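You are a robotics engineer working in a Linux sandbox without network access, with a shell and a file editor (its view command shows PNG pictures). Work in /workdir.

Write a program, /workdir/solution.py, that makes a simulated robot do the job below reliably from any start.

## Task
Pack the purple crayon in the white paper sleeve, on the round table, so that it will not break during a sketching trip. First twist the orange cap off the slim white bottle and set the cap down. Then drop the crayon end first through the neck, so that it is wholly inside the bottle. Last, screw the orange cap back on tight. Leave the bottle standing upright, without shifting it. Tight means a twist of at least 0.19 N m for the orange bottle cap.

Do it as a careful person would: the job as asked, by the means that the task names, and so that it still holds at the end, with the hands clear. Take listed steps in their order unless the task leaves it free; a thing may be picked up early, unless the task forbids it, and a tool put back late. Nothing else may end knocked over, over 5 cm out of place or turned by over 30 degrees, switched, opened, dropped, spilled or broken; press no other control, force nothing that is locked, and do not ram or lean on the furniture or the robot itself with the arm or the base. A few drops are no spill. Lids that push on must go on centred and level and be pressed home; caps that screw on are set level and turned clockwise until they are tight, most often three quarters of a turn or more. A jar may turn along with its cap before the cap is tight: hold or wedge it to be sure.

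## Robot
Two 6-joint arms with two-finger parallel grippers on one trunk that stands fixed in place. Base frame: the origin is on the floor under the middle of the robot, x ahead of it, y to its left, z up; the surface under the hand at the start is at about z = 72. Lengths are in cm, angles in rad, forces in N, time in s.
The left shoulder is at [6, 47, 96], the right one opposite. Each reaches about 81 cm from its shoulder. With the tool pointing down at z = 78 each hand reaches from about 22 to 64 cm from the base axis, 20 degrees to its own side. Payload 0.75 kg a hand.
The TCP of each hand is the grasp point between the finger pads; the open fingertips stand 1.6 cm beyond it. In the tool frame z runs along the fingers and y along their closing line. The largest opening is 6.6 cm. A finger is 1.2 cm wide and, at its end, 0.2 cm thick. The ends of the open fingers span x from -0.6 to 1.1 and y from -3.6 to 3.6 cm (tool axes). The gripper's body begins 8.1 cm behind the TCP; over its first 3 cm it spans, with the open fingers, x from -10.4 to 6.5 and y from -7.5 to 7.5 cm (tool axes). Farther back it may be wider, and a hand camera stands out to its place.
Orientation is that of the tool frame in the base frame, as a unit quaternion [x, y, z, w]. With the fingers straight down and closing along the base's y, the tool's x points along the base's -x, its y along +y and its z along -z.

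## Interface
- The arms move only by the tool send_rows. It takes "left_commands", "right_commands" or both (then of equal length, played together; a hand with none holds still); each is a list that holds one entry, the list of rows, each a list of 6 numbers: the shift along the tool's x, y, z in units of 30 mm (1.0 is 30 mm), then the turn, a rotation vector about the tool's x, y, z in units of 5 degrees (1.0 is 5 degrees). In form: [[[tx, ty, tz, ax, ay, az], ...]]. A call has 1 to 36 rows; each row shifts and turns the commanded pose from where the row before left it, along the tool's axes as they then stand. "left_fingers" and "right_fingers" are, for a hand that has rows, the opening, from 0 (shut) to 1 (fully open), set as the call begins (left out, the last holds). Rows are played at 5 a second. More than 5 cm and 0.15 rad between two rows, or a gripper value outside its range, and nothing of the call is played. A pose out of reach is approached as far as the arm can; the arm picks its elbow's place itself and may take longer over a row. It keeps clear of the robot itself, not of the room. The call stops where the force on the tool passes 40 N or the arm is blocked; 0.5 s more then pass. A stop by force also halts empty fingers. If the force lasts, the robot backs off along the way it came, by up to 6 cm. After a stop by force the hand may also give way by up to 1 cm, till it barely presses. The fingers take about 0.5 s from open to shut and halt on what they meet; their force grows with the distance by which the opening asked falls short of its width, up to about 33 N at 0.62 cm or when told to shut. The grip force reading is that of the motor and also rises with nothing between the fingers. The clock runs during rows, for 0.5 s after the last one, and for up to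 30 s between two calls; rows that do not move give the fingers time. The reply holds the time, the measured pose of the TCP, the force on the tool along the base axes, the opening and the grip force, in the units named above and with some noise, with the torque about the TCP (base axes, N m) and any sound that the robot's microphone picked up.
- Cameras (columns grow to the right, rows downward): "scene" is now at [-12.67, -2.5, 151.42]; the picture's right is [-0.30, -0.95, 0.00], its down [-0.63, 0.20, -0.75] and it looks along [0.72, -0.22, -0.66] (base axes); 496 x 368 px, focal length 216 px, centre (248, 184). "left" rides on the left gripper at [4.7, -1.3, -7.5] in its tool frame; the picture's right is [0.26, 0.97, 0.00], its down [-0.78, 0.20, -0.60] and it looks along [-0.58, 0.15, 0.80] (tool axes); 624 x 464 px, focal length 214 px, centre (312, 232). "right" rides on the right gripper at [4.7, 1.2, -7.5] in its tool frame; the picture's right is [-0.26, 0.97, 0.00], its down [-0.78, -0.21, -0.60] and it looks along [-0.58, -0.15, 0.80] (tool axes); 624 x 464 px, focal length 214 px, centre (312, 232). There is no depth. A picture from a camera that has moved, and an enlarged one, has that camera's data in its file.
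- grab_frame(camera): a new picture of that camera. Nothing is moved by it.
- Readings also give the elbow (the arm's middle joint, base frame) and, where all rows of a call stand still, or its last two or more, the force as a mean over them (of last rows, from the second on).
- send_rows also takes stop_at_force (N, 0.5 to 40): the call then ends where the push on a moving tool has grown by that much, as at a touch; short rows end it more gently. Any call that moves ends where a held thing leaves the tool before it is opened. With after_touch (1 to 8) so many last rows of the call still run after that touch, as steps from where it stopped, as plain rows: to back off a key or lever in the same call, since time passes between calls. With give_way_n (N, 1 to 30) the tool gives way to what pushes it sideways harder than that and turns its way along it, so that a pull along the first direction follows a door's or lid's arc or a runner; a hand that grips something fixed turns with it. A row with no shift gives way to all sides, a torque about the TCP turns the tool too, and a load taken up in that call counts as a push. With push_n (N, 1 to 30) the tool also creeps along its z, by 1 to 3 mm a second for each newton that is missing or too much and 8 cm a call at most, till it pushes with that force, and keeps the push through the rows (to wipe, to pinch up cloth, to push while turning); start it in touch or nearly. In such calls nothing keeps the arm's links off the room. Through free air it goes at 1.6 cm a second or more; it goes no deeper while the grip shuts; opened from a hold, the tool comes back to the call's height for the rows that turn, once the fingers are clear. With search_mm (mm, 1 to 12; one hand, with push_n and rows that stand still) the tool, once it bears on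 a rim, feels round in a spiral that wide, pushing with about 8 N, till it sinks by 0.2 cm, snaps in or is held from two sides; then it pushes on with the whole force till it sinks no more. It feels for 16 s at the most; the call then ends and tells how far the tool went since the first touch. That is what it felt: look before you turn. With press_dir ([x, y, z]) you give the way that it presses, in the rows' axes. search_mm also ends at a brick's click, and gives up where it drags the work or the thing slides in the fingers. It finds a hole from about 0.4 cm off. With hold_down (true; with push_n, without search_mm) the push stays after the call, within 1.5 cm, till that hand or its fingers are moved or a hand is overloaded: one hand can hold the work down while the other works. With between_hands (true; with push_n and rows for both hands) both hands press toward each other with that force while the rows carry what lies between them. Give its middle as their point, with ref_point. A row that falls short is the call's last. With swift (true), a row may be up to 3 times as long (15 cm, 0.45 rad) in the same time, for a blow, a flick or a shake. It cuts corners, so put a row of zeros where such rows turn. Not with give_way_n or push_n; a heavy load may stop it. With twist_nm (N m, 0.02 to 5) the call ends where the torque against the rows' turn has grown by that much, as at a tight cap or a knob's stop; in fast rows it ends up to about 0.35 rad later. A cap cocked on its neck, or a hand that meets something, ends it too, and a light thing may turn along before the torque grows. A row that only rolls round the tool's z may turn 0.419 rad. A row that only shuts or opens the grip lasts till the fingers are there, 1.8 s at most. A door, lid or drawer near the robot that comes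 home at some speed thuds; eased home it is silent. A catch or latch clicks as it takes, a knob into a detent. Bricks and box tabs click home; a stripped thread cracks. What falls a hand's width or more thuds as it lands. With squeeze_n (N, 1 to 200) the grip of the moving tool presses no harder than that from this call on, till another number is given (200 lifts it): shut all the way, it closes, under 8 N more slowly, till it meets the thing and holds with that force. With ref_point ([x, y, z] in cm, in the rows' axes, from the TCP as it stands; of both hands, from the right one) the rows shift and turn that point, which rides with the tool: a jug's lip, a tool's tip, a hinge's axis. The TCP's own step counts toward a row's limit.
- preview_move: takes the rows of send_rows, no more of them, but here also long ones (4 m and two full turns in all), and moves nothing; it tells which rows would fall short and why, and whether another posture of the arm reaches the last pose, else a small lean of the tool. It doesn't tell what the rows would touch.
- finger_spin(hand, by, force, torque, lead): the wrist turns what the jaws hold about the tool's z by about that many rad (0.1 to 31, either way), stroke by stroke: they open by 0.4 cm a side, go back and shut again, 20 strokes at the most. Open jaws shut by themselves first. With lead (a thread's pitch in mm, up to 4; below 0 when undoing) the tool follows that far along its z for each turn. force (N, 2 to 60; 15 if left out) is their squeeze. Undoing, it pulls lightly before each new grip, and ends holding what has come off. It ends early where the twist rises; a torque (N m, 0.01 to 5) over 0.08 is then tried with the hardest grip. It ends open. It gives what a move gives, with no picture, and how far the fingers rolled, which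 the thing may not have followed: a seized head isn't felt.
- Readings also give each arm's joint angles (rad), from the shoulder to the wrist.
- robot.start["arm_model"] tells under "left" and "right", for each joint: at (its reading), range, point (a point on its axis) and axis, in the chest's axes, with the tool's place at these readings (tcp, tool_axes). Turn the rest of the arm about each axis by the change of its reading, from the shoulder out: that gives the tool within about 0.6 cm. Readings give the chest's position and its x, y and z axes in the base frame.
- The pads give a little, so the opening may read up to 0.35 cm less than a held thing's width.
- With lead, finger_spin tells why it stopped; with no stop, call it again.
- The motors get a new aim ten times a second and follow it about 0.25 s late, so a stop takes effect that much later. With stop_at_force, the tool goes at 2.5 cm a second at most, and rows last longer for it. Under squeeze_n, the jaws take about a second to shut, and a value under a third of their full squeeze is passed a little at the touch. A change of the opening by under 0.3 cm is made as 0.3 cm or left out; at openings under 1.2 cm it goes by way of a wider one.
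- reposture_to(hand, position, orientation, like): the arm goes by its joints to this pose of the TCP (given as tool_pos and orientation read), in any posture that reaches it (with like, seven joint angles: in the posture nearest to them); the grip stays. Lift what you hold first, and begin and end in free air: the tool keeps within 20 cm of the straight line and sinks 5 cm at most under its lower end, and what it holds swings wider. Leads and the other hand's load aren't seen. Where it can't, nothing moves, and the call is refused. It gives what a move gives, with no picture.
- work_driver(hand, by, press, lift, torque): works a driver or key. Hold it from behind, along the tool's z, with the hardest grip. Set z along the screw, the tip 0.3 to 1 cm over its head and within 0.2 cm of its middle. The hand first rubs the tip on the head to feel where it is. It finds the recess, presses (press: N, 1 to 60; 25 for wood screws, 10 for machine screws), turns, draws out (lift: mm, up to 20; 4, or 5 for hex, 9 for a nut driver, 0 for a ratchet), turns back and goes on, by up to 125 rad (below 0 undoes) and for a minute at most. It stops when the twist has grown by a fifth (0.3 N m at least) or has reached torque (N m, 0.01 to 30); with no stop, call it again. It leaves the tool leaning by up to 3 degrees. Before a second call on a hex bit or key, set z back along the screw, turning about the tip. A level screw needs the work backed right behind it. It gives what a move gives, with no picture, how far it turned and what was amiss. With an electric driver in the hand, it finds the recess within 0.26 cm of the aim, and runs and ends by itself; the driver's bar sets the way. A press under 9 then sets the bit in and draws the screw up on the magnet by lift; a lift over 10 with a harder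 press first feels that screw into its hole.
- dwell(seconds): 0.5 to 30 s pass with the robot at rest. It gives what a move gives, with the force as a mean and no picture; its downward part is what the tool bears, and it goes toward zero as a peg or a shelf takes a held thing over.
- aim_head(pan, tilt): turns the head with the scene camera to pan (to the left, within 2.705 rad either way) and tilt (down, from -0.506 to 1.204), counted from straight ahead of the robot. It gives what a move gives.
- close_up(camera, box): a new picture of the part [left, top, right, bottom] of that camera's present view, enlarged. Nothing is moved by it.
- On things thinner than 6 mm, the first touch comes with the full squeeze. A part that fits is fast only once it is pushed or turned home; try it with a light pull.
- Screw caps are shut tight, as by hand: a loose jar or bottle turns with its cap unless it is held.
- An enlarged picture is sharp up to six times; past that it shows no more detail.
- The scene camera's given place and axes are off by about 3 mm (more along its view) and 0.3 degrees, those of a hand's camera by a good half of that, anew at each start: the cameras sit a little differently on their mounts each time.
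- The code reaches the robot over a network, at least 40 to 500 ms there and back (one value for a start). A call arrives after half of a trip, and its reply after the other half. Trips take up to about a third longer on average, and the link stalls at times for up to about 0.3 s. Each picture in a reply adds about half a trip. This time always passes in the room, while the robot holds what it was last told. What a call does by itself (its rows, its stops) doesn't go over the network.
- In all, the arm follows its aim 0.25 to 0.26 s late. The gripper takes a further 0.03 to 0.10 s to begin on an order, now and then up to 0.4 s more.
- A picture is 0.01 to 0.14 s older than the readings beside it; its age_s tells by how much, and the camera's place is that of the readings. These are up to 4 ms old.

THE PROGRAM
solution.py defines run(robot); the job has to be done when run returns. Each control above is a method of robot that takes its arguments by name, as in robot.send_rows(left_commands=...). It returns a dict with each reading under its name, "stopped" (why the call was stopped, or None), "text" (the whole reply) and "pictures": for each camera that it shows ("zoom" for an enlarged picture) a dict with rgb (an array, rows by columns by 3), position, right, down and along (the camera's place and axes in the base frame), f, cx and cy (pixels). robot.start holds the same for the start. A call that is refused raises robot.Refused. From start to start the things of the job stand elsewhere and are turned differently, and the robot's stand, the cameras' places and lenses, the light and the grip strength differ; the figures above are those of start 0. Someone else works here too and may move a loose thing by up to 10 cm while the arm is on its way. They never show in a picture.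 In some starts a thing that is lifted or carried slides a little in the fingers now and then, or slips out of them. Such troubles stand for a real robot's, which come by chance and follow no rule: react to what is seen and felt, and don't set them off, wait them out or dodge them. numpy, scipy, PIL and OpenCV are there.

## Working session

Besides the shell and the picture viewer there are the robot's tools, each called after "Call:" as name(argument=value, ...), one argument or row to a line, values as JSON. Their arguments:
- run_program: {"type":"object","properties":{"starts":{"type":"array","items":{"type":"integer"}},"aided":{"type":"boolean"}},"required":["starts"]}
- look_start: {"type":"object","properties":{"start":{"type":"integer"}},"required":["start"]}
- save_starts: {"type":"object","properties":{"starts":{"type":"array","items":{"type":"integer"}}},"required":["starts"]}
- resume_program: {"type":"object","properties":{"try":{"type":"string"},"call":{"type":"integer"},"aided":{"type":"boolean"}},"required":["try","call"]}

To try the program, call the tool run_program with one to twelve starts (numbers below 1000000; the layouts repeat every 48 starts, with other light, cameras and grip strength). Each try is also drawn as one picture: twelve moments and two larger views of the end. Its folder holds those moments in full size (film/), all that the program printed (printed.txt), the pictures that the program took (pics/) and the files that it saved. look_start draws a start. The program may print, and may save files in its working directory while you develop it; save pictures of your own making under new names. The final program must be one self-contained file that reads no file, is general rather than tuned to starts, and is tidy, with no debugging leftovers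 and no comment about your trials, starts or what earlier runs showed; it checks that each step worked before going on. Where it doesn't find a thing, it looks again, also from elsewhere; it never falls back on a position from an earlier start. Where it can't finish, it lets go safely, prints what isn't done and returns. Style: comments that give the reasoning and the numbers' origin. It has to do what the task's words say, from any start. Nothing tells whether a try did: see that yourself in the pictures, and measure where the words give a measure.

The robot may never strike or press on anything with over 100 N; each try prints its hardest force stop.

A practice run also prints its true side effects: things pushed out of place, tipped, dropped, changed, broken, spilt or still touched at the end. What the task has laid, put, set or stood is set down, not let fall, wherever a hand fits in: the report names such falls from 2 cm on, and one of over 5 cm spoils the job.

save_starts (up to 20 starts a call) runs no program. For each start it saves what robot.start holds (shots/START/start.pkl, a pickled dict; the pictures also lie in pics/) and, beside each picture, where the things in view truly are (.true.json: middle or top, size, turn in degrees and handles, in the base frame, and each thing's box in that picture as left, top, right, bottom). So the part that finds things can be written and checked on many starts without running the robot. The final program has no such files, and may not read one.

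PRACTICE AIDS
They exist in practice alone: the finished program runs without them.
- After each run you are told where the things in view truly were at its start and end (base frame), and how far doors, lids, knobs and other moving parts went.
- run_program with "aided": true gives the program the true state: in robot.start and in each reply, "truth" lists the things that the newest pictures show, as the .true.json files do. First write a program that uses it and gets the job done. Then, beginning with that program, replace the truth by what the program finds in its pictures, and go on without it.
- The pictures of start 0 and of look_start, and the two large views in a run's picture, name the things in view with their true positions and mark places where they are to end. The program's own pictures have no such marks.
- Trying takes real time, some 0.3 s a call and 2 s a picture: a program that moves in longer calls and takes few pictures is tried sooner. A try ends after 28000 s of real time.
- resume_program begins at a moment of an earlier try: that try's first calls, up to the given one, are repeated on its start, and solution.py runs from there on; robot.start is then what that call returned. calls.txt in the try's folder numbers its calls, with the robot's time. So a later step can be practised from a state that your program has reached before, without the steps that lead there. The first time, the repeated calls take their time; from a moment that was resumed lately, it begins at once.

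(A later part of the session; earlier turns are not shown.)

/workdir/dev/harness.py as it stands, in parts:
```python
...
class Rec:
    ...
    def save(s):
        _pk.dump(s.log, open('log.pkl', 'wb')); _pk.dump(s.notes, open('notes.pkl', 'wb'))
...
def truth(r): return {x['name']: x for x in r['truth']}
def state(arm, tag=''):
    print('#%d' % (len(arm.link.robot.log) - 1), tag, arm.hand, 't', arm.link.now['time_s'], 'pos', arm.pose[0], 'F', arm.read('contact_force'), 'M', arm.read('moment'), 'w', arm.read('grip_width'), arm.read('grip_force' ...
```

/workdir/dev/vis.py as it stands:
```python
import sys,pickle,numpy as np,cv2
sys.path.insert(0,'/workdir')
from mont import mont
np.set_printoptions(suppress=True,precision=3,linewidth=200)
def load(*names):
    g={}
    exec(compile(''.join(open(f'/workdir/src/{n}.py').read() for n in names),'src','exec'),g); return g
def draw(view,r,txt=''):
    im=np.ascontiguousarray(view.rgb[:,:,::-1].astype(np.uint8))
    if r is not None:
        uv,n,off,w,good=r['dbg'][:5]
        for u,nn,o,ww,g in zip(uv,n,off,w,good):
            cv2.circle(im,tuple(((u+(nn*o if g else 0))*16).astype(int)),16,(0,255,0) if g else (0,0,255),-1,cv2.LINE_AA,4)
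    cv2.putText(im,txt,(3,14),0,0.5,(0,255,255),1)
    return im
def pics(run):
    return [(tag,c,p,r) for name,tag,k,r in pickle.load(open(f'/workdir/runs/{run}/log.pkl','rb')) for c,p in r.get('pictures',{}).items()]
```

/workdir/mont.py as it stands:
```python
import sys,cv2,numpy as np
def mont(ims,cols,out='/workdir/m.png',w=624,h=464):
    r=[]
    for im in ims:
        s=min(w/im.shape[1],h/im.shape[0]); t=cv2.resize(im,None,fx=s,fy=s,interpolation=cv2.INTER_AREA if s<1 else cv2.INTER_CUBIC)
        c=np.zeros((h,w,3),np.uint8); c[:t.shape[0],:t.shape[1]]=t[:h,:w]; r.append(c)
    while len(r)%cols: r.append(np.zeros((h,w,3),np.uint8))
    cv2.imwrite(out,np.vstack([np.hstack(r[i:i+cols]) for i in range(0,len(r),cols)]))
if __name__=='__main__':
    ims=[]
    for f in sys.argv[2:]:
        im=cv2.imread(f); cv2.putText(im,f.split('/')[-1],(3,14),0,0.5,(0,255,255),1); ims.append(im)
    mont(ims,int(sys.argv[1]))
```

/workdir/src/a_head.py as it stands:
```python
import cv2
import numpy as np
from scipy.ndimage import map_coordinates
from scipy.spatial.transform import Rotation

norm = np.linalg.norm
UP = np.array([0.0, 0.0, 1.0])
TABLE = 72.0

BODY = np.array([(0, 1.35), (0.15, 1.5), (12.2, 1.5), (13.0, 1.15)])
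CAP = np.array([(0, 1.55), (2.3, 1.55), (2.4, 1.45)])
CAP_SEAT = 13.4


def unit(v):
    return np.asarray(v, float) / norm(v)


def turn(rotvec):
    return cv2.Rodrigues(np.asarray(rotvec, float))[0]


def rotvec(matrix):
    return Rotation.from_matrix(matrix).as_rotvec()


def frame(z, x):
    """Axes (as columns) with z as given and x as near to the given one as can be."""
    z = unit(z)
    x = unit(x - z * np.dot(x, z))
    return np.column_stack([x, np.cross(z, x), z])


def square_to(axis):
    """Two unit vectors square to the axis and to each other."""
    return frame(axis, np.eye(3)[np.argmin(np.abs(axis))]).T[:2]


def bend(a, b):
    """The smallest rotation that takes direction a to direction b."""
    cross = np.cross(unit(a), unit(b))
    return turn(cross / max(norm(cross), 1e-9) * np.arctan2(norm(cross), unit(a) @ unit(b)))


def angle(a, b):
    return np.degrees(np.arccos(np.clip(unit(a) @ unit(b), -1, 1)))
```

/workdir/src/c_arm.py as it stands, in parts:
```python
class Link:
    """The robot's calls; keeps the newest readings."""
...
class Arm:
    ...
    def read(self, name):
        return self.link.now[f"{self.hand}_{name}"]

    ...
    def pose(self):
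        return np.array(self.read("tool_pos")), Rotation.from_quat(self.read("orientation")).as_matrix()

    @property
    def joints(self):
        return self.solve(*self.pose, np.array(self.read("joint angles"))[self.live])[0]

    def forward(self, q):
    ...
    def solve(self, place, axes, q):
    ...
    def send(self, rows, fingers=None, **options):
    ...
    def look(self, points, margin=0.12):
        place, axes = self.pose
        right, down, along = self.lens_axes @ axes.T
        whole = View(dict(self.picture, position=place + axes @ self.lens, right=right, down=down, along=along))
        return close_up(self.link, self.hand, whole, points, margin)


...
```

Call:
run_program(
  starts=[13],
  aided=true,
)

```text
start 13: the program ran to its end; ended at 103 s after 36 calls; force stops 0; side effects: varnish bottle is still touched; varnish bottle/cap is still touched; picture: runs/005_start13/film.png
truly, at the start (base frame, cm): empty varnish bottle middle [41.5, -10.8, 79.5], turned -142.0 degrees; crayon middle [48.8, 3.0, 72.4], turned -17.0 degrees; orange bottle cap middle [41.5, -10.8, 86.6], turned -142.0 degrees
truly, at the end (base frame, cm): empty varnish bottle middle [41.5, -10.7, 79.5], turned -143.0 degrees; crayon middle [48.8, 3.0, 72.4], turned -17.0 degrees; orange bottle cap middle [41.3, -10.6, 86.8], turned 10.0 degrees; narrow white paintbrush middle [65.7, 7.6, 79.2], turned -157.0 degrees; dark putty eraser middle [72.5, -6.4, 72.9]; red brush pot middle [66.7, 9.0, 77.0], turned -135.0 degrees; wide white paintbrush middle [68.7, 7.6, 79.3], turned -138.0 degrees; black round paintbrush middle [70.6, 4.9, 84.4], turned -153.0 degrees; fine round paintbrush middle [70.8, 6.0, 83.2], turned -130.0 degrees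; brown round paintbrush middle [71.2, 6.4, 82.8], turned -130.0 degrees; white bottle cap middle [33.5, -43.6, 73.1], turned -135.0 degrees; capped round paintbrush middle [71.9, 6.4, 85.7], turned -147.0 degrees; linseed oil bottle middle [76.3, -16.3, 79.1], turned -170.0 degrees; orange round paintbrush middle [72.1, 8.5, 84.0], turned -142.0 degrees; small dark flat paintbrush middle [70.0, 12.4, 81.7], turned -114.0 degrees; medium flat paintbrush middle [70.7, 11.4, 82.1], turned -99.0 degrees
n', 'centre': [48.8, 3.0, 72.4], 'size': [9.2, 0.8, 0.8], 'yaw': -17.0, 'tilt': 0, 'foot_top_z': [72.0, 72.8]}, 'orange bottle cap': {'name': 'orange bottle cap', 'centre': [41.3, -10.6, 86.8], 'size': [3.1, 3.1, 2.4], 'yaw': 9.0, 'tilt': 1, 'foot_top_z': [85.5, 88.0]}, 'narrow white paintbrush': {'name': 'narrow white paintbrush', 'centre': [65.7, 7.6, 79.2], 'size': [2.8, 0.9, 16.5], 'yaw': -157.0, 'tilt': 36, 'foot_top_z': [71.8, 86.6]}, 'dark putty eraser': {'name': 'dark putty eraser', 'centre': [72.5, -6.4, 72.9], 'corners': [[72.7, -7.8, 72.7], [73.9, -6.3, 72.7], [72.3, -5.0, 72.7], [71.1, -6.4, 72.7]], 'top_z': 73.7}, 'red brush pot': {'name': 'red brush pot', 'centre': [66.7, 9.0, 77.0], 'size': [11.1, 11.1, 10.0], 'yaw': -135.0, 'tilt': 0, 'foot_top_z': [72.0, 82.0]}, 'wide white paintbrush': {'name': 'wide white paintbrush', 'centre': [68.7, 7.6, 79.3], 'size': [4.5, 0.9, 16.0], 'yaw': -138.0, 'tilt': 32, 'foot_top_z': [71.6, 87.0]}, 'black round paintbrush': {'name': 'black round paintbrush', 'centre': [70.6, 4.9, 84.4], 'size': [1.0, 1.0, 25.6], 'yaw': -153.0, 'tilt': 20, 'foot_top_z': [72.2, 96.7]}, 'fine round paintbrush': {'name': 'fine round paintbrush', 'centre': [70.8, 6.0, 83.2], 'size': [0.6, 0.6, 22.0], 'yaw': -130.0, 'tilt': 10, 'foot_top_z': [72.3, 94.1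]}, 'brown round paintbrush': {'name': 'brown round paintbrush', 'centre': [71.2, 6.4, 82.8], 'size': [0.8, 0.8, 23.6], 'yaw': -130.0, 'tilt': 29, 'foot_top_z': [72.2, 93.3]}, 'white bottle cap': {'name': 'white bottle cap', 'centre': [33.5, -43.6, 73.1], 'size': [3.4, 3.4, 2.2], 'yaw': -135.0, 'tilt': 0, 'foot_top_z': [72.0, 74.2]}, 'capped round paintbrush': {'name': 'capped round paintbrush', 'centre': [71.9, 6.4, 85.7], 'size': [1.1, 1.1, 27.9], 'yaw': -147.0, 'tilt': 18, 'foot_top_z': [72.2, 99.2]}, 'linseed oil bottle': {'name': 'linseed oil bottle', 'centre': [76.3, -16.3, 79.1], 'size': [5.8, 5.7, 14.3], 'yaw': -170.0, 'tilt': 0, 'foot_top_z': [72.0, 86.3]}, 'orange round paintbrush': {'name': 'orange round paintbrush', 'centre': [72.1, 8.5, 84.0], 'size': [1.0, 1.0, 24.4], 'yaw': -142.0, 'tilt': 18, 'foot_top_z': [72.2, 95.8]}, 'small dark flat paintbrush': {'name': 'small dark flat paintbrush', 'centre': [70.0, 12.4, 81.7], 'size': [0.7, 0.7, 22.1], 'yaw': -114.0, 'tilt': 33, 'foot_top_z': [72.2, 91.2]}, 'medium flat paintbrush': {'name': 'medium flat paintbrush', 'centre': [70.7, 11.4, 82.1], 'size': [1.5, 1.0, 26.0], 'yaw': -99.0, 'tilt': 43, 'foot_top_z': [71.9, 92.2]}}
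```

```bash
cd /workdir; cut -c1-420 runs/005_start13/printed.txt; cd runs/005_start13/pics; python3 ../../../mont.py 3 $(ls *.png | tail -9)
```

```text
    settle right [-0.09  0.06 -0.26] [ 0.15 -0.06  0.09]
    settle right [ 0.11 -0.08 -0.33] [-0.19  0.17 -0.16]
    settle right [-0.18  0.04 -0.3 ] [-0.39  0.33  0.09]
    settle right [-0.02 -0.04 -0.39] [-0.26  0.02  0.24]
see right [ 41.16 -10.63  71.93] top [ 41.51 -10.86  87.72] tilt [ 1.27 -0.84] [1.   0.96] in tool: foot [ 0.    0.44 20.68] axis [ -0.09  -1.66 -57.27]
    settle left [ 0.12  0.2  -0.28] [ 0.26 -0.01  0.04]
    settle left [ 0.01  0.01 -0.07] [0.08 0.18 0.03]
see left [ 40.12 -11.85  71.55] top [ 40.32 -12.11  87.35] tilt [ 0.73 -0.95] [0.7  0.88] in tool: foot [ 7.97 -1.73  8.72] axis [-56.6    0.02  -8.93]
    settle left [-0.23  0.03 -0.25] [ 0.11  0.2  -0.04]
    settle left [-0.13 -0.04 -0.09] [ 0.07 -0.06  0.05]
    settle left [-0.09  0.01 -0.14] [ 0.24 -0.24 -0.08]
    settle left [ 0.17 -0.01  0.06] [ 0.   -0.02  0.13]
see left [ 40.48 -11.75  71.39] top [ 40.43 -11.86  87.19] tilt [-0.21 -0.42] [0.73 0.81] in tool: foot [8.09 0.22 1.44] axis [-56.25  -0.5  -10.87]
    settle left [-0.1   0.15 -0.43] [ 0.44 -0.03 -0.19]
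    settle left [-0.09  0.02 -0.13] [ 0.21  0.36 -0.04]
    settle left [ 0.11 -0.03  0.21] [-0.38 -0.06  0.18]
    settle left [-0.01  0.07 -0.14] [0.24 0.24 0.06]
see left [ 40.48 -11.77  71.35] top [ 40.41 -11.86  87.15] tilt [-0.23 -0.32] [0.71 0.77] in tool: foot [ 7.76 -0.04  1.5 ] axis [-56.35  -0.05 -10.37]
#21 held left t 39.9 pos [ 40.47 -11.75  79.39] F [-0.9, 0.4, 0.0] M [-0.11, -0.01, 0.1] w 2.71 33.1 q [1.049, 1.049, 0.0, 1.384, 0.047, -0.682, -0.038]
see left [ 40.47 -11.8   71.42] top [ 40.34 -11.91  87.21] tilt [-0.48 -0.4 ] [0.57 0.84] in tool: foot [ 7.84 -0.06  1.47] axis [-56.38  -0.37 -10.21]
see right [ 41.12 -10.69  71.99] top [ 41.4  -10.95  87.79] tilt [ 1.01 -0.93] [0.58 0.85] in tool: foot [ 0.12  0.35 20.82] axis [ -0.15  -1.42 -57.28]
    settle right [ 0.15 -0.05  0.24] [ 0.05 -0.1  -0.01]
    settle right [ 0.06 -0.09  0.05] [-0.03  0.11 -0.01]
    settle right [-0.04 -0.06 -0.15] [-0.1  -0.04 -0.01]
    settle right [0.16 0.25 0.31] [ 0.5  -0.29 -0.12]
see right [ 41.3  -10.8   72.06] top [ 41.57 -11.03  87.86] tilt [ 1.   -0.85] [0.62 0.79] in tool: foot [ 0.4  -0.31 15.23] axis [ -0.61   0.21 -57.29]
    settle right [-0.04 -0.13  0.05] [-0.21  0.14 -0.01]
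    settle right [-0.07 -0.03 -0.07] [ 0.04  0.12 -0.01]
see right [ 41.35 -10.79  72.09] top [ 41.6  -11.03  87.89] tilt [ 0.91 -0.84] [0.61 0.89] in tool: foot [-0.12 -0.09 14.9 ] axis [  0.11   0.19 -57.3 ]
#32 before right t 54.3 pos [ 41.49 -11.05  86.99] F [-0.1, -1.0, -2.0] M [0.01, 0.11, -0.02] w 6.6 0.0 q [0.782, 0.621, 0.0, 1.288, 0.024, 1.237, -0.023]
  #33 finger_spin the arm has no room for the strokes ['fingers rolled: -2.688', 'strokes: 6', 'stopped: the arm has no room for the strokes']
#33 spun right t 100.9 pos [ 41.3  -10.97  87.13] F [0.4, -2.3, 0.8] M [0.19, 0.17, -0.05] w 2.99 23.1 q [0.796, 0.613, 0.0, 1.299, -0.002, 1.227, -3.063]
#33  left t 100.9 pos [ 40.62 -11.74  79.36] F [-1.5, 0.2, -0.4] M [-0.16, -0.04, 0.1] w 2.65 32.8 q [1.047, 1.047, 0.0, 1.382, 0.051, -0.668, -0.042]
{'empty varnish bottle': {'name': 'empty varnish bottle', 'centre': [41.4, -10.7, 79.5], 'size': [3.0, 3.0, 15.0], 'yaw': -143.0, 'tilt': 1, 'foot_top_z': [72.0, 87.1]}, 'crayon': {'name': 'crayon', 'centre': [48.8, 3.0, 72.4], 'size': [9.2, 0.8, 0.8], 'yaw': -17.0, 'tilt': 0, 'foot_top_z': [72.0, 72.8]}, 'orange bottle cap': {'name': 'orange bottle cap', 'centre': [41.3, -10.6, 86.8], 'size': [3.1, 3.1, 2.4], 'yaw':
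```

View /workdir/m.png

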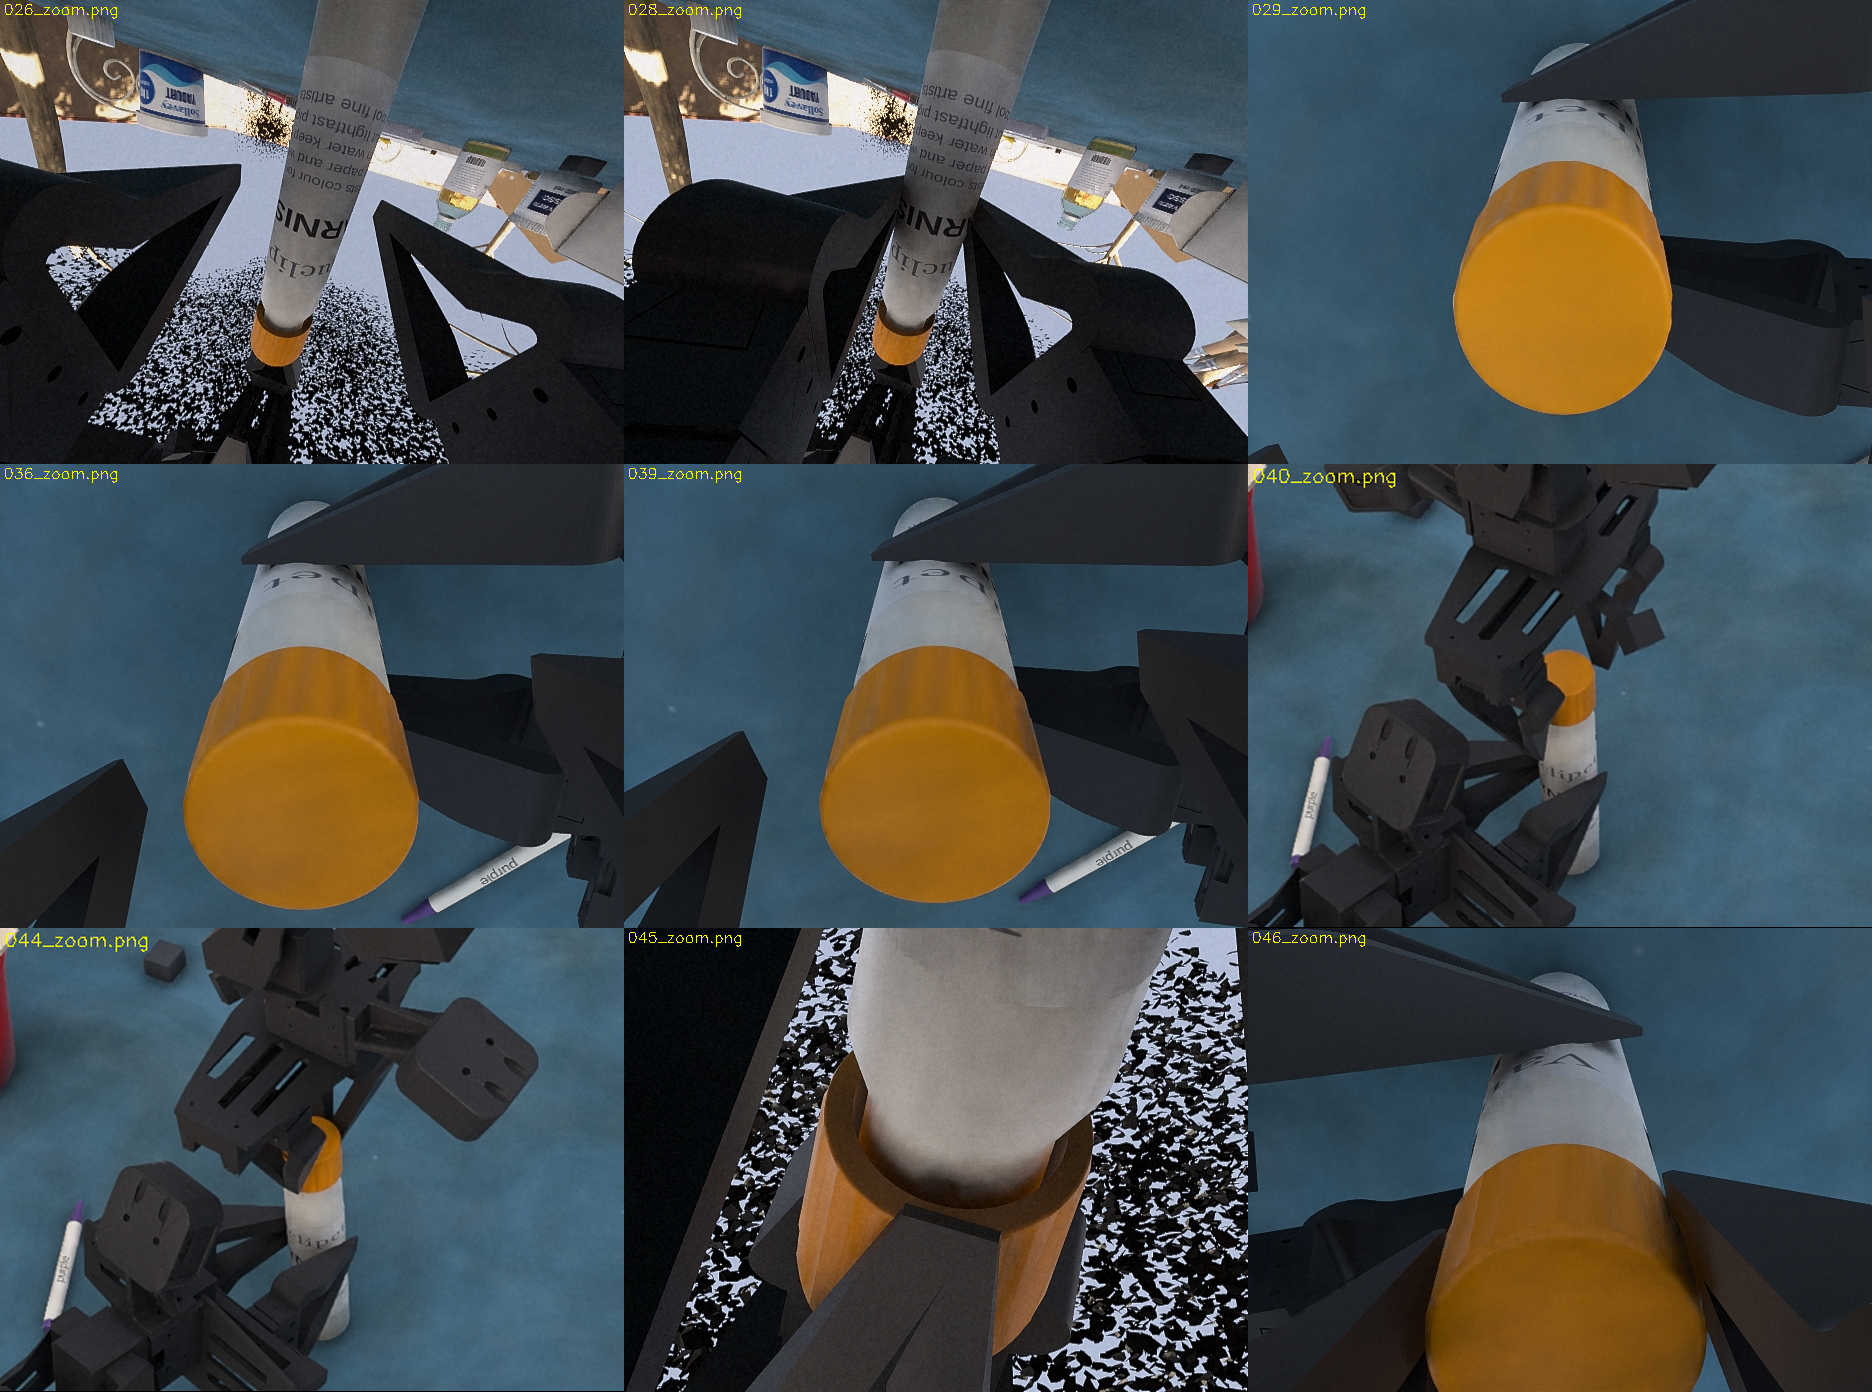

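```bash
cd /workdir; ls runs/005_start13/film; cat > dev/edges.py <<'E'
import pickle,sys,numpy as np
np.set_printoptions(linewidth=220,suppress=True)
for run in sys.argv[1:]:
  for n in pickle.load(open(f'/workdir/runs/{run}/notes.pkl','rb')):
    if n[1]!='edge': continue
    i,_,h,q0,qp,q1,side,lead,q,learn,le=n
    f=lambda a:(a*1000).round().astype(int)
    print(i,h[0],'want',f(q1-q0),'short',f(q1-q),'edge',f(q1+lead-q),side)
E
python3 dev/edges.py 005_start13; cd runs/005_start13/film; python3 ../../../mont.py 3 $(ls *.png | tail -9)
```

```text
00_0s.png
01_5s.png
02_14s.png
03_19s.png
04_25s.png
05_31s.png
06_37s.png
07_44s.png
08_50s.png
09_55s.png
10_101s.png
11_103s.png
2 r want [ -5  23  13   2 -33 -11] short [ -2   1 -11  -1  12   0] edge [-5  0 -7  3  3 -4] [0. 1. 1. 1. 0. 0.]
3 r want [ -2   1 -10  -1  12   0] short [ 3 -7  0  0  2  0] edge [ -2  -7 -14  -4   3   0] [0.  1.  0.  0.  1.  0.5]
4 r want [ 3 -7  0  0  2  0] short [-3 -5 -1  1 -3 -2] edge [  0 -44 -10   0   0  -2] [1.  0.  0.5 0.5 1.  0.5]
5 r want [-3 -5 -1  1 -2 -2] short [-1 -4 -7  3  7  3] edge [ -4 -47 -21   3   8  -1] [0.  0.  0.  0.5 0.  0. ]
8 l want [  -2  420 -358    3  -78   -5] short [ 5 -4 -2  4  2  0] edge [  1  -5 -16   8  -7  -4] [0. 1. 0. 1. 0. 0.]
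9 l want [ 5 -4 -2  4  2  0] short [ 0 -1  0  0 -3 -2] edge [  4 -40 -15   8  -2  -2] [1.  0.  0.  1.  1.  0.5]
11 l want [  35  170 -387   56  234  -37] short [-3 -2 -4 -3  3  0] edge [  0  -6 -19   4   2  -4] [1. 1. 0. 1. 1. 0.]
12 l want [-3 -2 -4 -3  3  0] short [-3 -2  0 -7  1  6] edge [ -3 -41 -19 -11   3   6] [0.  0.  0.  0.  1.  0.5]
13 l want [-3 -2  0 -7  2  6] short [-1 -2 -1 -2  2  7] edge [ -8 -45  -8 -11   4  11] [0.  0.  0.5 0.  1.  1. ]
14 l want [-1 -2 -1 -2  2  7] short [ 2 -1  5 -1 -4  1] edge [ -5 -47 -14 -12   2  10] [0. 0. 0. 0. 1. 1.]
16 l want [ -3  10   3  -8 -29  -3] short [ 1 -5 -4  5  3  1] edge [ -5 -11   0  -6  -5  -3] [0. 1. 1. 0. 0. 0.]
17 l want [ 1 -5 -4  5  3  1] short [-1  1 -2  1 -5 -4] edge [  0 -47 -17   6  -2   6] [1. 0. 0. 1. 1. 1.]
18 l want [-1  1 -2  1 -5 -4] short [ 1  1  2 -3  3 -1] edge [ -2 -27 -15  -4  -2  -4] [0.5 0.5 0.  0.5 0.  0. ]
19 l want [ 1  1  2 -3  3 -1] short [ 0  0 -2 -1 -4 -1] edge [ -2 -10  -1  -8  -5   1] [0.5 1.  1.  0.  1.  0.5]
24 r want [ -10   56  103   26 -157  -15] short [ 3  2  5  1 -5  2] edge [-1 -4  1  4  1  0] [0. 1. 1. 1. 0. 0.]
25 r want [ 3  2  6  1 -5  2] short [ 2  0  2 -1 -4  2] edge [ 3 -4  2 -1 -1  6] [1.  1.  1.  0.5 0.  1. ]
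26 r want [ 2  0  2 -1 -4  2] short [ 0  0 -5  2  5 -1] edge [  5 -25  -4  -2   4   5] [1.  0.5 1.  0.  0.  1. ]
27 r want [ 0  0 -5  2  5 -1] short [ 0  0 10 -3 -1 -2] edge [  2 -25  -9   1   0  -2] [0.5 0.5 0.  1.  1.  0. ]
29 r want [-3  2  5 -4  4 -4] short [ 1  2 -1  1 -5  0] edge [-1 -2 -4 -1 -5 -3] [0. 1. 1. 0. 1. 0.]
30 r want [ 1  2 -1  1 -5  0] short [ 0  1 -4 -2  2  1] edge [  6   0 -15  -1   5   2] [1.  1.  0.  1.  0.  0.5]
```

View /workdir/m.png

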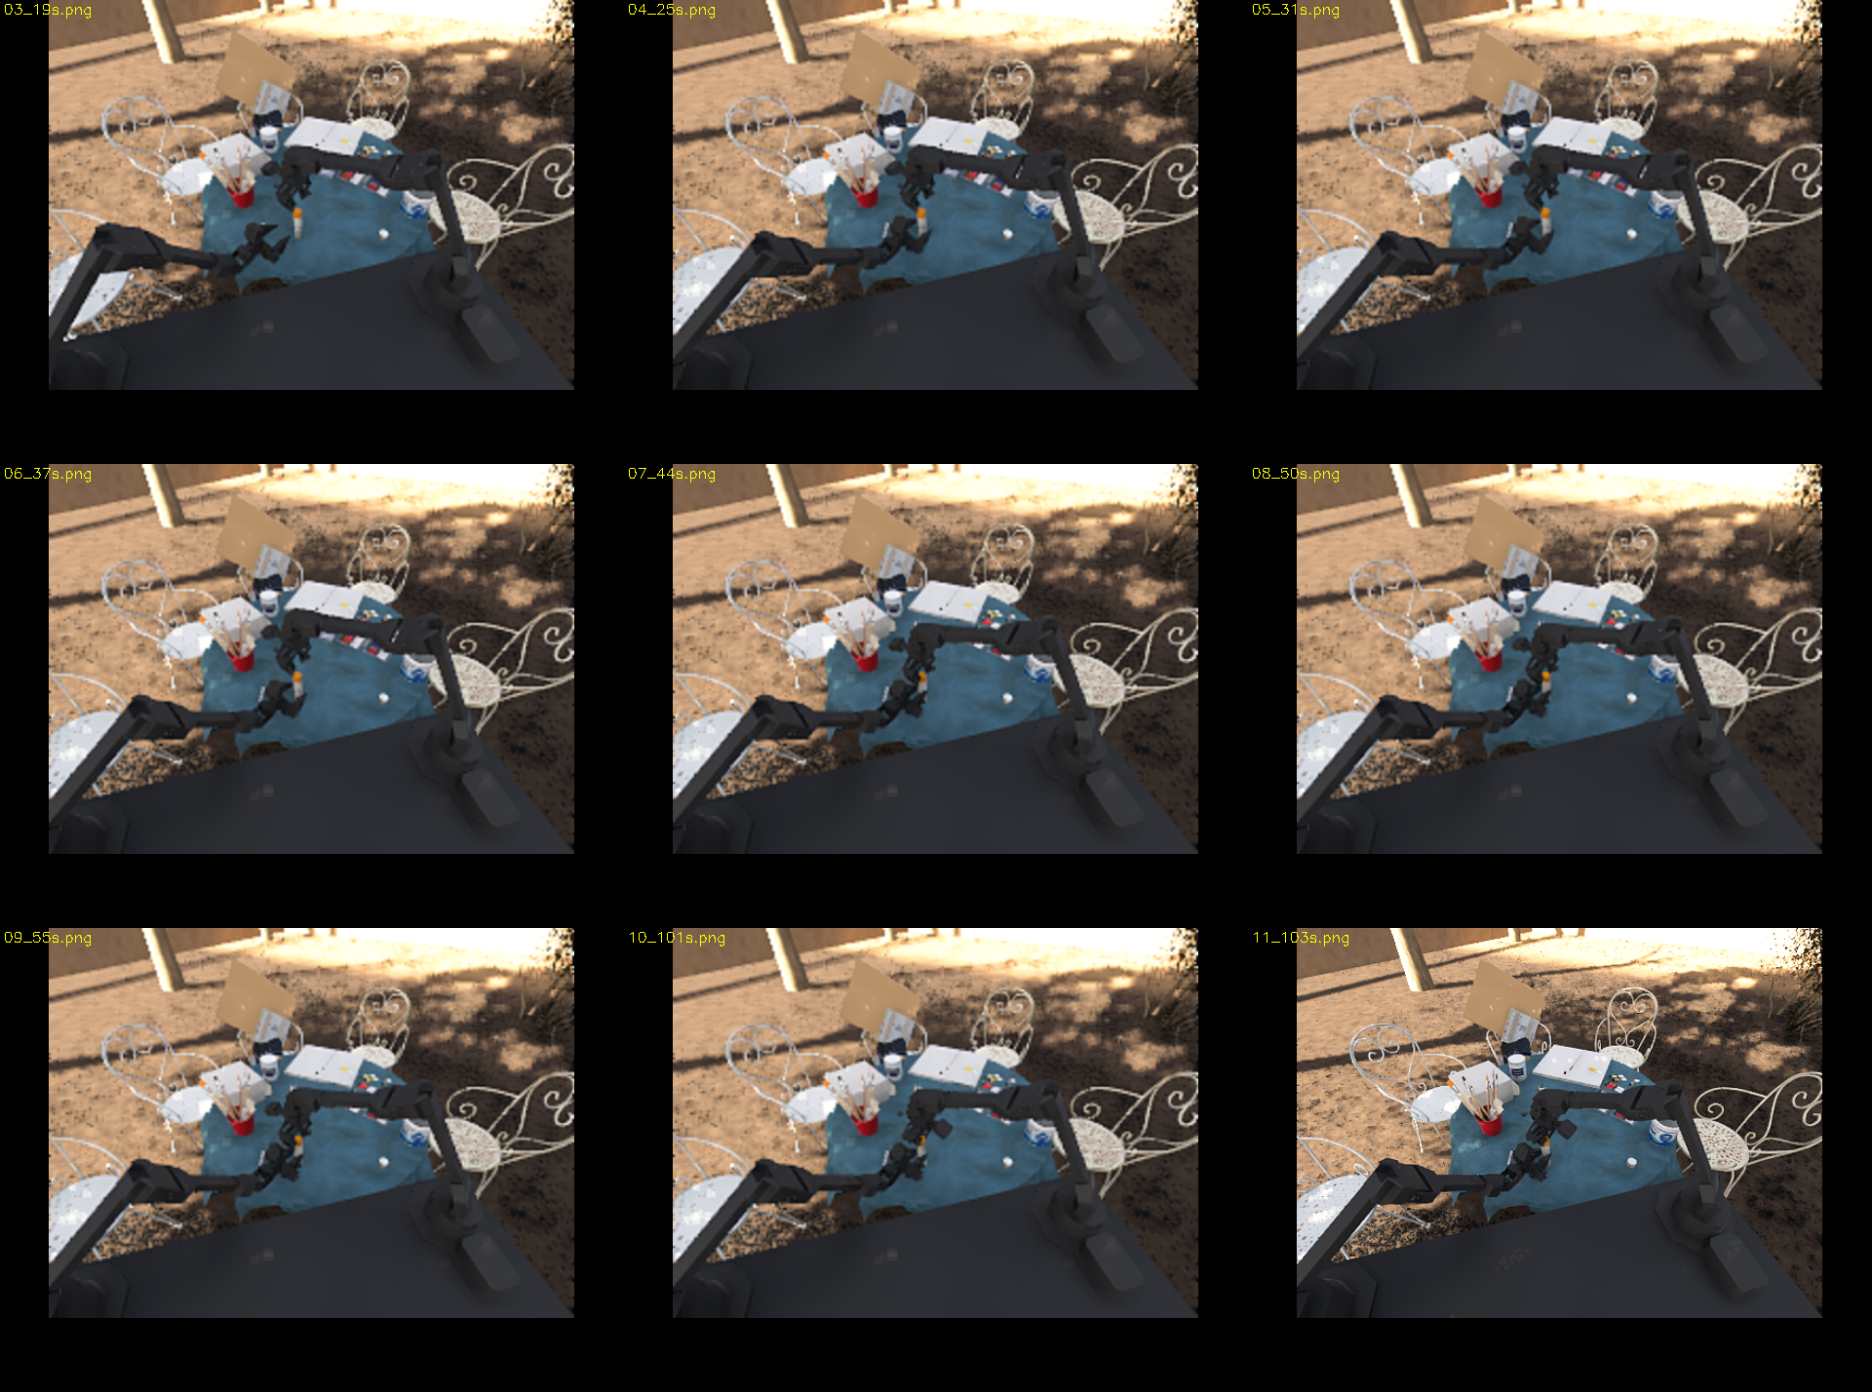

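```bash
cd /workdir/dev; cat > an5.py <<'E'
from vis import *
globals().update(load('a_head','b_vision','c_arm'))
log=pickle.load(open('/workdir/runs/005_start13/log.pkl','rb'))
class R: start=log[0][3]
link=Link(R); A={h:Arm(link,h) for h in ('left','right')}
print(log[0][3]['arm_model'])
for i,(n,_,k,r) in enumerate(log):
    if 'left_tool_pos' not in r: continue
    link.now.update(r)
    for h,a in A.items():
        if i and not (h+'_commands' in k or k.get('hand')==h): continue
        q=np.array(a.read('joint angles'))[a.live]; p,Rm=a.forward(q)[:2]
        print(i,h[0],'fk-read',p-a.pose[0],(rotvec(Rm@a.pose[1].T)*1000).round(1),'ik-enc',((a.joints-q)*1000).round(1))
E
python3 an5.py
```

```text
{'left': {'at': [1.07442, 0.47421, 0.0, 0.79884, 0.00227, 1.88269, 1.07303], 'range': [[-3.05433, 3.05433], [-1.81514, 1.22173], [0.0, 0.0], [0.03491, 3.10669], [-3.05433, 3.05433], [-1.8326, 2.19911], [-3.05433, 3.05433]], 'point': [[6.0, 47.0, -4.81], [6.0, 47.0, 0.0], [6.0, 47.0, 0.0], [15.05, 30.3, 23.97], [24.15, 13.49, 29.84], [28.71, 5.08, 32.77], [28.62, 5.2, 22.3]], 'axis': [[0.0, 0.0, -1.0], [0.8793, 0.4763, 0.0], [0.0, 0.0, 0.0], [0.8793, 0.4763, 0.0], [-0.4553, 0.8406, -0.2934], [0.8796, 0.4757, -0.0022], [0.0087, -0.0114, 0.9999]], 'slides': [False, False, False, False, False, False, False], 'tcp': [28.54, 5.31, 12.8], 'tool_axes': [[-1.0, 0.0012, 0.0079], [0.0013, 0.9999, 0.0114], [-0.0079, 0.0114, -0.9999]]}, 'right': {'at': [0.85451, -0.02426, 0.0, 1.309, -0.00035, 1.8675, 0.85329], 'range': [[-3.05433, 3.05433], [-1.81514, 1.22173], [0.0, 0.0], [0.03491, 3.10669], [-3.05433, 3.05433], [-1.8326, 2.19911], [-3.05433, 3.05433]], 'point': [[6.0, -47.0, -4.8], [6.0, -47.0, 0.0], [6.0, -47.0, 0.0], [9.43, -43.06, 30.14], [22.03, -28.59, 35.78], [28.33, -21.35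, 38.6], [28.26, -21.44, 28.13]], 'axis': [[0.0, 0.0, 1.0], [-0.7543, 0.6566, 0.0], [0.0, 0.0, 0.0], [-0.7543, 0.6566, 0.0], [0.6299, 0.7236, 0.2822], [-0.7542, 0.6566, -0.0003], [-0.0067, -0.0082, -0.9999]], 'slides': [False, False, False, False, False, False, False], 'tcp': [28.2, -21.51, 18.63], 'tool_axes': [[-1.0, -0.0003, 0.0059], [-0.0003, 1.0, -0.0082], [-0.0059, -0.0082, -0.9999]]}}
0 l fk-read [-0.019 -0.002 -0.062] [0.6 0.3 0.2] ik-enc [-0.4  0.7 -3.3  0.1  1.9 -0.6]
0 r fk-read [-0.001  0.031 -0.009] [-0.6  0.7  1.2] ik-enc [-0.6 -1.3  1.2 -0.1 -0.8  0.6]
1 r fk-read [ 0.027 -0.023 -0.069] [-1.2  0.6 -0.1] ik-enc [ 0.5 -1.4  0.1  0.4  0.1  0.4]
2 r fk-read [-0.008 -0.026  0.02 ] [0.5 0.8 0.1] ik-enc [ 0.6  1.  -0.9 -0.9 -0.2  0.9]
3 r fk-read [-0.003 -0.023  0.001] [ 0.9 -0.4  1. ] ik-enc [ 0.4  1.5 -2.5 -0.3  1.9  1.4]
4 r fk-read [0.035 0.034 0.031] [ 2.1 -1.2  0.5] ik-enc [ 0.3  0.2  0.8 -0.6  1.4  0.9]
5 r fk-read [-0.003  0.01  -0.006] [-0.1  0.1 -1.6] ik-enc [-0.2 -0.4  0.4  0.  -0.2 -1.8]
7 l fk-read [-0.007 -0.012  0.011] [-0.  -1.7 -0.6] ik-enc [-0.2 -0.3  0.1  0.1  1.1  1.4]
8 l fk-read [0.056 0.044 0.031] [-1.6 -1.  -0.3] ik-enc [ 1.9  0.  -0.6  2.7  2.4 -1.3]
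9 l fk-read [ 0.085  0.054 -0.032] [-0.9  1.6  3.1] ik-enc [ 1.1 -0.9  0.3 -2.1  0.4 -0.8]
11 l fk-read [ 0.015  0.006 -0.   ] [ 0.8 -1.  -1.4] ik-enc [ 0.8  0.   0.1  3.  -0.3 -0.8]
12 l fk-read [0.005 0.005 0.012] [-1.  -1.3  1.1] ik-enc [-0.4 -0.3 -0.1 -2.4  2.1  2.1]
13 l fk-read [ 0.014  0.054 -0.071] [1.1 2.6 0.3] ik-enc [ 0.8  0.  -1.4  1.2 -1.  -2.5]
14 l fk-read [ 0.02   0.053 -0.015] [ 1.2 -0.6 -1.5] ik-enc [ 1.4  0.8 -2.   4.4  0.3 -1.9]
16 l fk-read [-0.012  0.027 -0.001] [ 0.5  2.5 -0.1] ik-enc [ 0.2  1.4 -1.9  1.  -1.3 -2.5]
17 l fk-read [-0.041 -0.013 -0.04 ] [-0.8  0.6 -1.7] ik-enc [-0.1 -1.   0.1  2.7  1.3 -2.8]
18 l fk-read [ 0.018  0.018 -0.088] [1.5 2.1 0.4] ik-enc [ 0.4 -1.1  0.8  0.2 -2.  -1.1]
19 l fk-read [-0.009  0.065 -0.109] [ 2.2  0.6 -0.8] ik-enc [ 0.8 -0.5 -2.   2.3  0.3 -0.9]
21 l fk-read [0.021 0.001 0.025] [ 0.  -1.9 -0.8] ik-enc [0.6 0.  0.2 1.7 0.7 0.5]
24 r fk-read [-0.022  0.055 -0.019] [-0.  -1.   1.5] ik-enc [-1.4 -0.6  0.4  0.7  0.9 -0.1]
25 r fk-read [-0.015  0.012 -0.043] [-2.  -1.1 -0.6] ik-enc [-1.3 -0.9  0.1  2.3  0.2 -2.6]
26 r fk-read [ 0.028 -0.005 -0.041] [ 0.4  0.1 -1.8] ik-enc [ 0.6 -0.9  0.2 -0.3  1.  -1.1]
27 r fk-read [ 0.014 -0.021 -0.046] [-1.   0.7 -1. ] ik-enc [ 0.4 -1.2  0.6  0.2 -0.5 -0.7]
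29 r fk-read [-0.029  0.03  -0.056] [-0.2  0.   1.8] ik-enc [-0.9 -0.9 -0.4  0.1  1.1  0.9]
30 r fk-read [ 0.039 -0.007  0.013] [-1.9 -1.2  1.4] ik-enc [-0.2 -1.   2.3  2.3 -1.9  0.4]
33 r fk-read [ 0.036  0.004 -0.039] [ 1.2 -0.  -0.3] ik-enc [ 0.8 -0.9  0.1 -0.9  1.6  8.7]
```

```bash
cd /workdir; python3 - <<'E'
import re
s=open('src/c_arm.py').read()
s=s.replace('''        return np.array(self.read("tool_pos")), Rotation.from_quat(self.read("orientation")).as_matrix()

    @property
    def joints(self):
        return self.solve(*self.pose, np.array(self.read("joint angles"))[self.live])[0]
''','''        return self.forward(self.joints)[:2]

    @property
    def joints(self):
        q = np.array(self.read("joint angles"))[self.live]
        place, _, axes, points = self.forward(q)
        jac = np.cross(axes, place - points).T
        return q + np.linalg.solve(jac.T @ jac + 200 * np.eye(6), jac.T @ (self.read("tool_pos") - place))
''')
open('src/c_arm.py','w').write(s)
E
cat >> dev/harness.py <<'E'
def restore(robot, run, n):
    log = _pk.load(open('/workdir/runs/%s/log.pkl' % run, 'rb'))[:n + 1]
    now = robot.start; robot.start = log[0][3]; robot.log = log
    link = Link(robot); arms = {h: Arm(link, h) for h in ('left', 'right')}
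    for name, _, k, r in log[1:]:
        link.now.update({a: b for a, b in r.items() if b is not None})
        if name == 'reposture_to': arms[k['hand']].aim = np.array(k['position']), Rotation.from_quat(k['orientation']).as_matrix()
        if name == 'send_rows':
            for h, a in arms.items():
                for row in k.get(h + '_commands', [[]])[0]:
                    p, R = a.aim; a.aim = p + R @ np.array(row[:3]) * 3, R @ turn(np.radians(np.array(row[3:]) * 5))
    link.now.update({a: b for a, b in now.items() if b is not None})
    return link, arms['left'], arms['right']
def tr(link):
    T = truth(link.now)
    print('   truth', [(k[:6], T[k]['centre'], T[k]['yaw'], T[k]['tilt']) for k in ('empty varnish bottle', 'orange bottle cap', 'crayon') if k in T])
E
cat > dev/e4.py <<'E'

def roll(arm,by,rise=0,rate=0.3,**o):
    p,R=arm.aim; n=int(abs(by)/rate)+1
    rows=[[0,0,-rise/3/n,0,0,float(np.degrees(by/n)/5)] for i in range(n)]+[[0.]*6]*2
    arm.aim=p-R[:,2]*rise,R@turn([0,0,by])
    return arm.send(rows,**o)
def run(robot):
    robot=Rec(robot)
    try:
        link,L,R=restore(robot,'005_start13',30)
        b=np.array([41.5,-10.8,72])
        state(R,'0')
        print(link('preview_move',right_commands=[[[0,0,0,0,0,33]]])['text'])
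        print(link('preview_move',right_commands=[[[0,0,0,0,0,-33]]])['text'])
        for stroke in range(2):
            roll(R,2.8-R.joints[5],fingers=4.5); state(R,'back'); R.look([b,b+15*UP],0.05); tr(link)
            R.send([[0.]*6]*6,fingers=0,squeeze_n=30); state(R,'grip')
            for by in (-.1,-.1,-.1,-.2,-.5,-.8,-.8,-1,-1,-1):
                roll(R,by,rise=-by*0.055); state(R,'turn'); 
                if by<-0.7: R.look([b,b+15*UP],0.05); tr(link)
            state(L)
            R.send([[0.]*6]*3,fingers=4.5); R.look([b,b+15*UP],0.05); tr(link)
    finally: robot.save()
E
cat src/a_head.py src/b_vision.py src/c_arm.py dev/harness.py dev/e4.py > solution.py
```

```text
(no output)
```

Call:
resume_program(
  try="005_start13",
  call=30,
  aided=true,
)

```text
start 13: the program ran to its end; ended at 115 s after 42 calls; force stops 0; side effects: varnish bottle is still touched; picture: runs/006_start13/film.png
truly, at the start (base frame, cm): empty varnish bottle middle [41.5, -10.8, 79.5], turned -142.0 degrees; crayon middle [48.8, 3.0, 72.4], turned -17.0 degrees; orange bottle cap middle [41.5, -10.8, 86.6], turned -142.0 degrees
truly, at the end (base frame, cm): empty varnish bottle middle [41.5, -11.0, 79.8], turned -142.0 degrees; crayon middle [48.8, 3.0, 72.4], turned -17.0 degrees; orange bottle cap middle [41.3, -10.8, 87.1], turned 136.0 degrees; narrow white paintbrush middle [65.7, 7.6, 79.2], turned -157.0 degrees; dark putty eraser middle [72.5, -6.4, 72.9]; red brush pot middle [66.7, 9.0, 77.0], turned -135.0 degrees; wide white paintbrush middle [68.7, 7.6, 79.3], turned -138.0 degrees; black round paintbrush middle [70.6, 4.9, 84.4], turned -153.0 degrees; fine round paintbrush middle [70.8, 6.0, 83.2], turned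 -130.0 degrees; white bottle cap middle [33.5, -43.6, 73.1], turned -135.0 degrees; brown round paintbrush middle [71.2, 6.4, 82.8], turned -130.0 degrees; capped round paintbrush middle [71.9, 6.4, 85.7], turned -147.0 degrees; linseed oil bottle middle [76.3, -16.3, 79.1], turned -170.0 degrees; orange round paintbrush middle [72.1, 8.5, 84.0], turned -142.0 degrees; small dark flat paintbrush middle [70.0, 12.4, 81.7], turned -114.0 degrees; medium flat paintbrush middle [70.7, 11.4, 82.1], turned -99.0 degrees
6 pos [ 41.53 -10.92  87.35] F [-3.1, -3.6, 0.3] M [0.18, -0.15, -0.03] w 2.96 32.9 q [0.784, 0.618, 0.0, 1.283, 0.024, 1.241, 2.7]
#57 turn right t 95.1 pos [ 41.54 -10.91  87.37] F [-2.7, -3.3, -0.2] M [0.03, -0.04, -0.03] w 2.96 33.2 q [0.784, 0.618, 0.0, 1.283, 0.024, 1.241, 2.602]
#58 turn right t 96.6 pos [ 41.55 -10.9   87.38] F [1.0, -0.3, 1.1] M [0.08, -0.04, -0.04] w 2.96 32.8 q [0.784, 0.618, 0.0, 1.281, 0.024, 1.241, 2.499]
#59 turn right t 98.1 pos [ 41.53 -10.93  87.38] F [-1.5, -2.9, -0.3] M [0.04, 0.01, -0.07] w 2.96 32.8 q [0.784, 0.618, 0.0, 1.281, 0.024, 1.243, 2.302]
#60 turn right t 99.8 pos [ 41.48 -10.94  87.4 ] F [-6.7, -7.0, -2.4] M [0.33, -0.17, -0.02] w 2.96 33.1 q [0.784, 0.618, 0.0, 1.281, 0.026, 1.246, 1.796]
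#61 turn right t 101.7 pos [ 41.58 -10.93  87.42] F [-0.5, -1.2, -1.1] M [0.18, -0.12, -0.07] w 2.96 32.9 q [0.784, 0.618, 0.0, 1.281, 0.024, 1.243, 1.002]
   truth [('empty ', [41.7, -10.8, 79.7], -141.0, 1), ('orange', [41.7, -10.7, 87.2], -80.0, 1), ('crayon', [48.8, 3.0, 72.4], -17.0, 0)]
#63 turn right t 104.2 pos [ 41.54 -11.02  87.41] F [-3.9, -5.9, 0.8] M [0.22, -0.21, -0.04] w 2.96 32.5 q [0.784, 0.616, 0.0, 1.281, 0.023, 1.248, 0.199]
   truth [('empty ', [41.7, -10.8, 79.7], -141.0, 1), ('orange', [41.6, -10.7, 87.2], -34.0, 1), ('crayon', [48.8, 3.0, 72.4], -17.0, 0)]
#65 turn right t 106.9 pos [ 41.57 -11.07  87.43] F [-4.1, -4.4, -1.0] M [0.27, -0.26, -0.03] w 2.96 32.9 q [0.782, 0.616, 0.0, 1.279, 0.021, 1.25, -0.799]
   truth [('empty ', [41.7, -10.8, 79.7], -141.0, 2), ('orange', [41.5, -10.7, 87.2], 24.0, 1), ('crayon', [48.8, 3.0, 72.4], -17.0, 0)]
#67 turn right t 109.6 pos [ 41.53 -11.08  87.39] F [5.1, 5.4, 0.2] M [-0.24, 0.1, 0.01] w 2.96 32.7 q [0.782, 0.616, 0.0, 1.283, 0.021, 1.248, -1.798]
   truth [('empty ', [41.5, -10.9, 79.7], -142.0, 2), ('orange', [41.3, -10.7, 87.2], 81.0, 1), ('crayon', [48.8, 3.0, 72.4], -17.0, 0)]
#69 turn right t 112.3 pos [ 41.46 -10.99  87.52] F [-8.3, -6.4, -2.7] M [0.35, -0.17, -0.07] w 2.95 33.1 q [0.784, 0.616, 0.0, 1.279, 0.026, 1.251, -2.801]
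   truth [('empty ', [41.5, -11.0, 79.7], -142.0, 2), ('orange', [41.3, -10.8, 87.3], 138.0, 0), ('crayon', [48.8, 3.0, 72.4], -17.0, 0)]
#70  left t 112.3 pos [ 40.53 -11.86  79.6 ] F [-0.1, 0.3, -1.1] M [0.05, 0.05, 0.09] w 2.7 32.7 q [1.049, 1.047, 0.0, 1.381, 0.047, -0.679, -0.038]
   truth [('empty ', [41.5, -11.0, 79.8], -142.0, 2), ('orange', [41.3, -10.8, 87.1], 136.0, 2), ('crayon', [48.8, 3.0, 72.4], -17.0, 0)]
```

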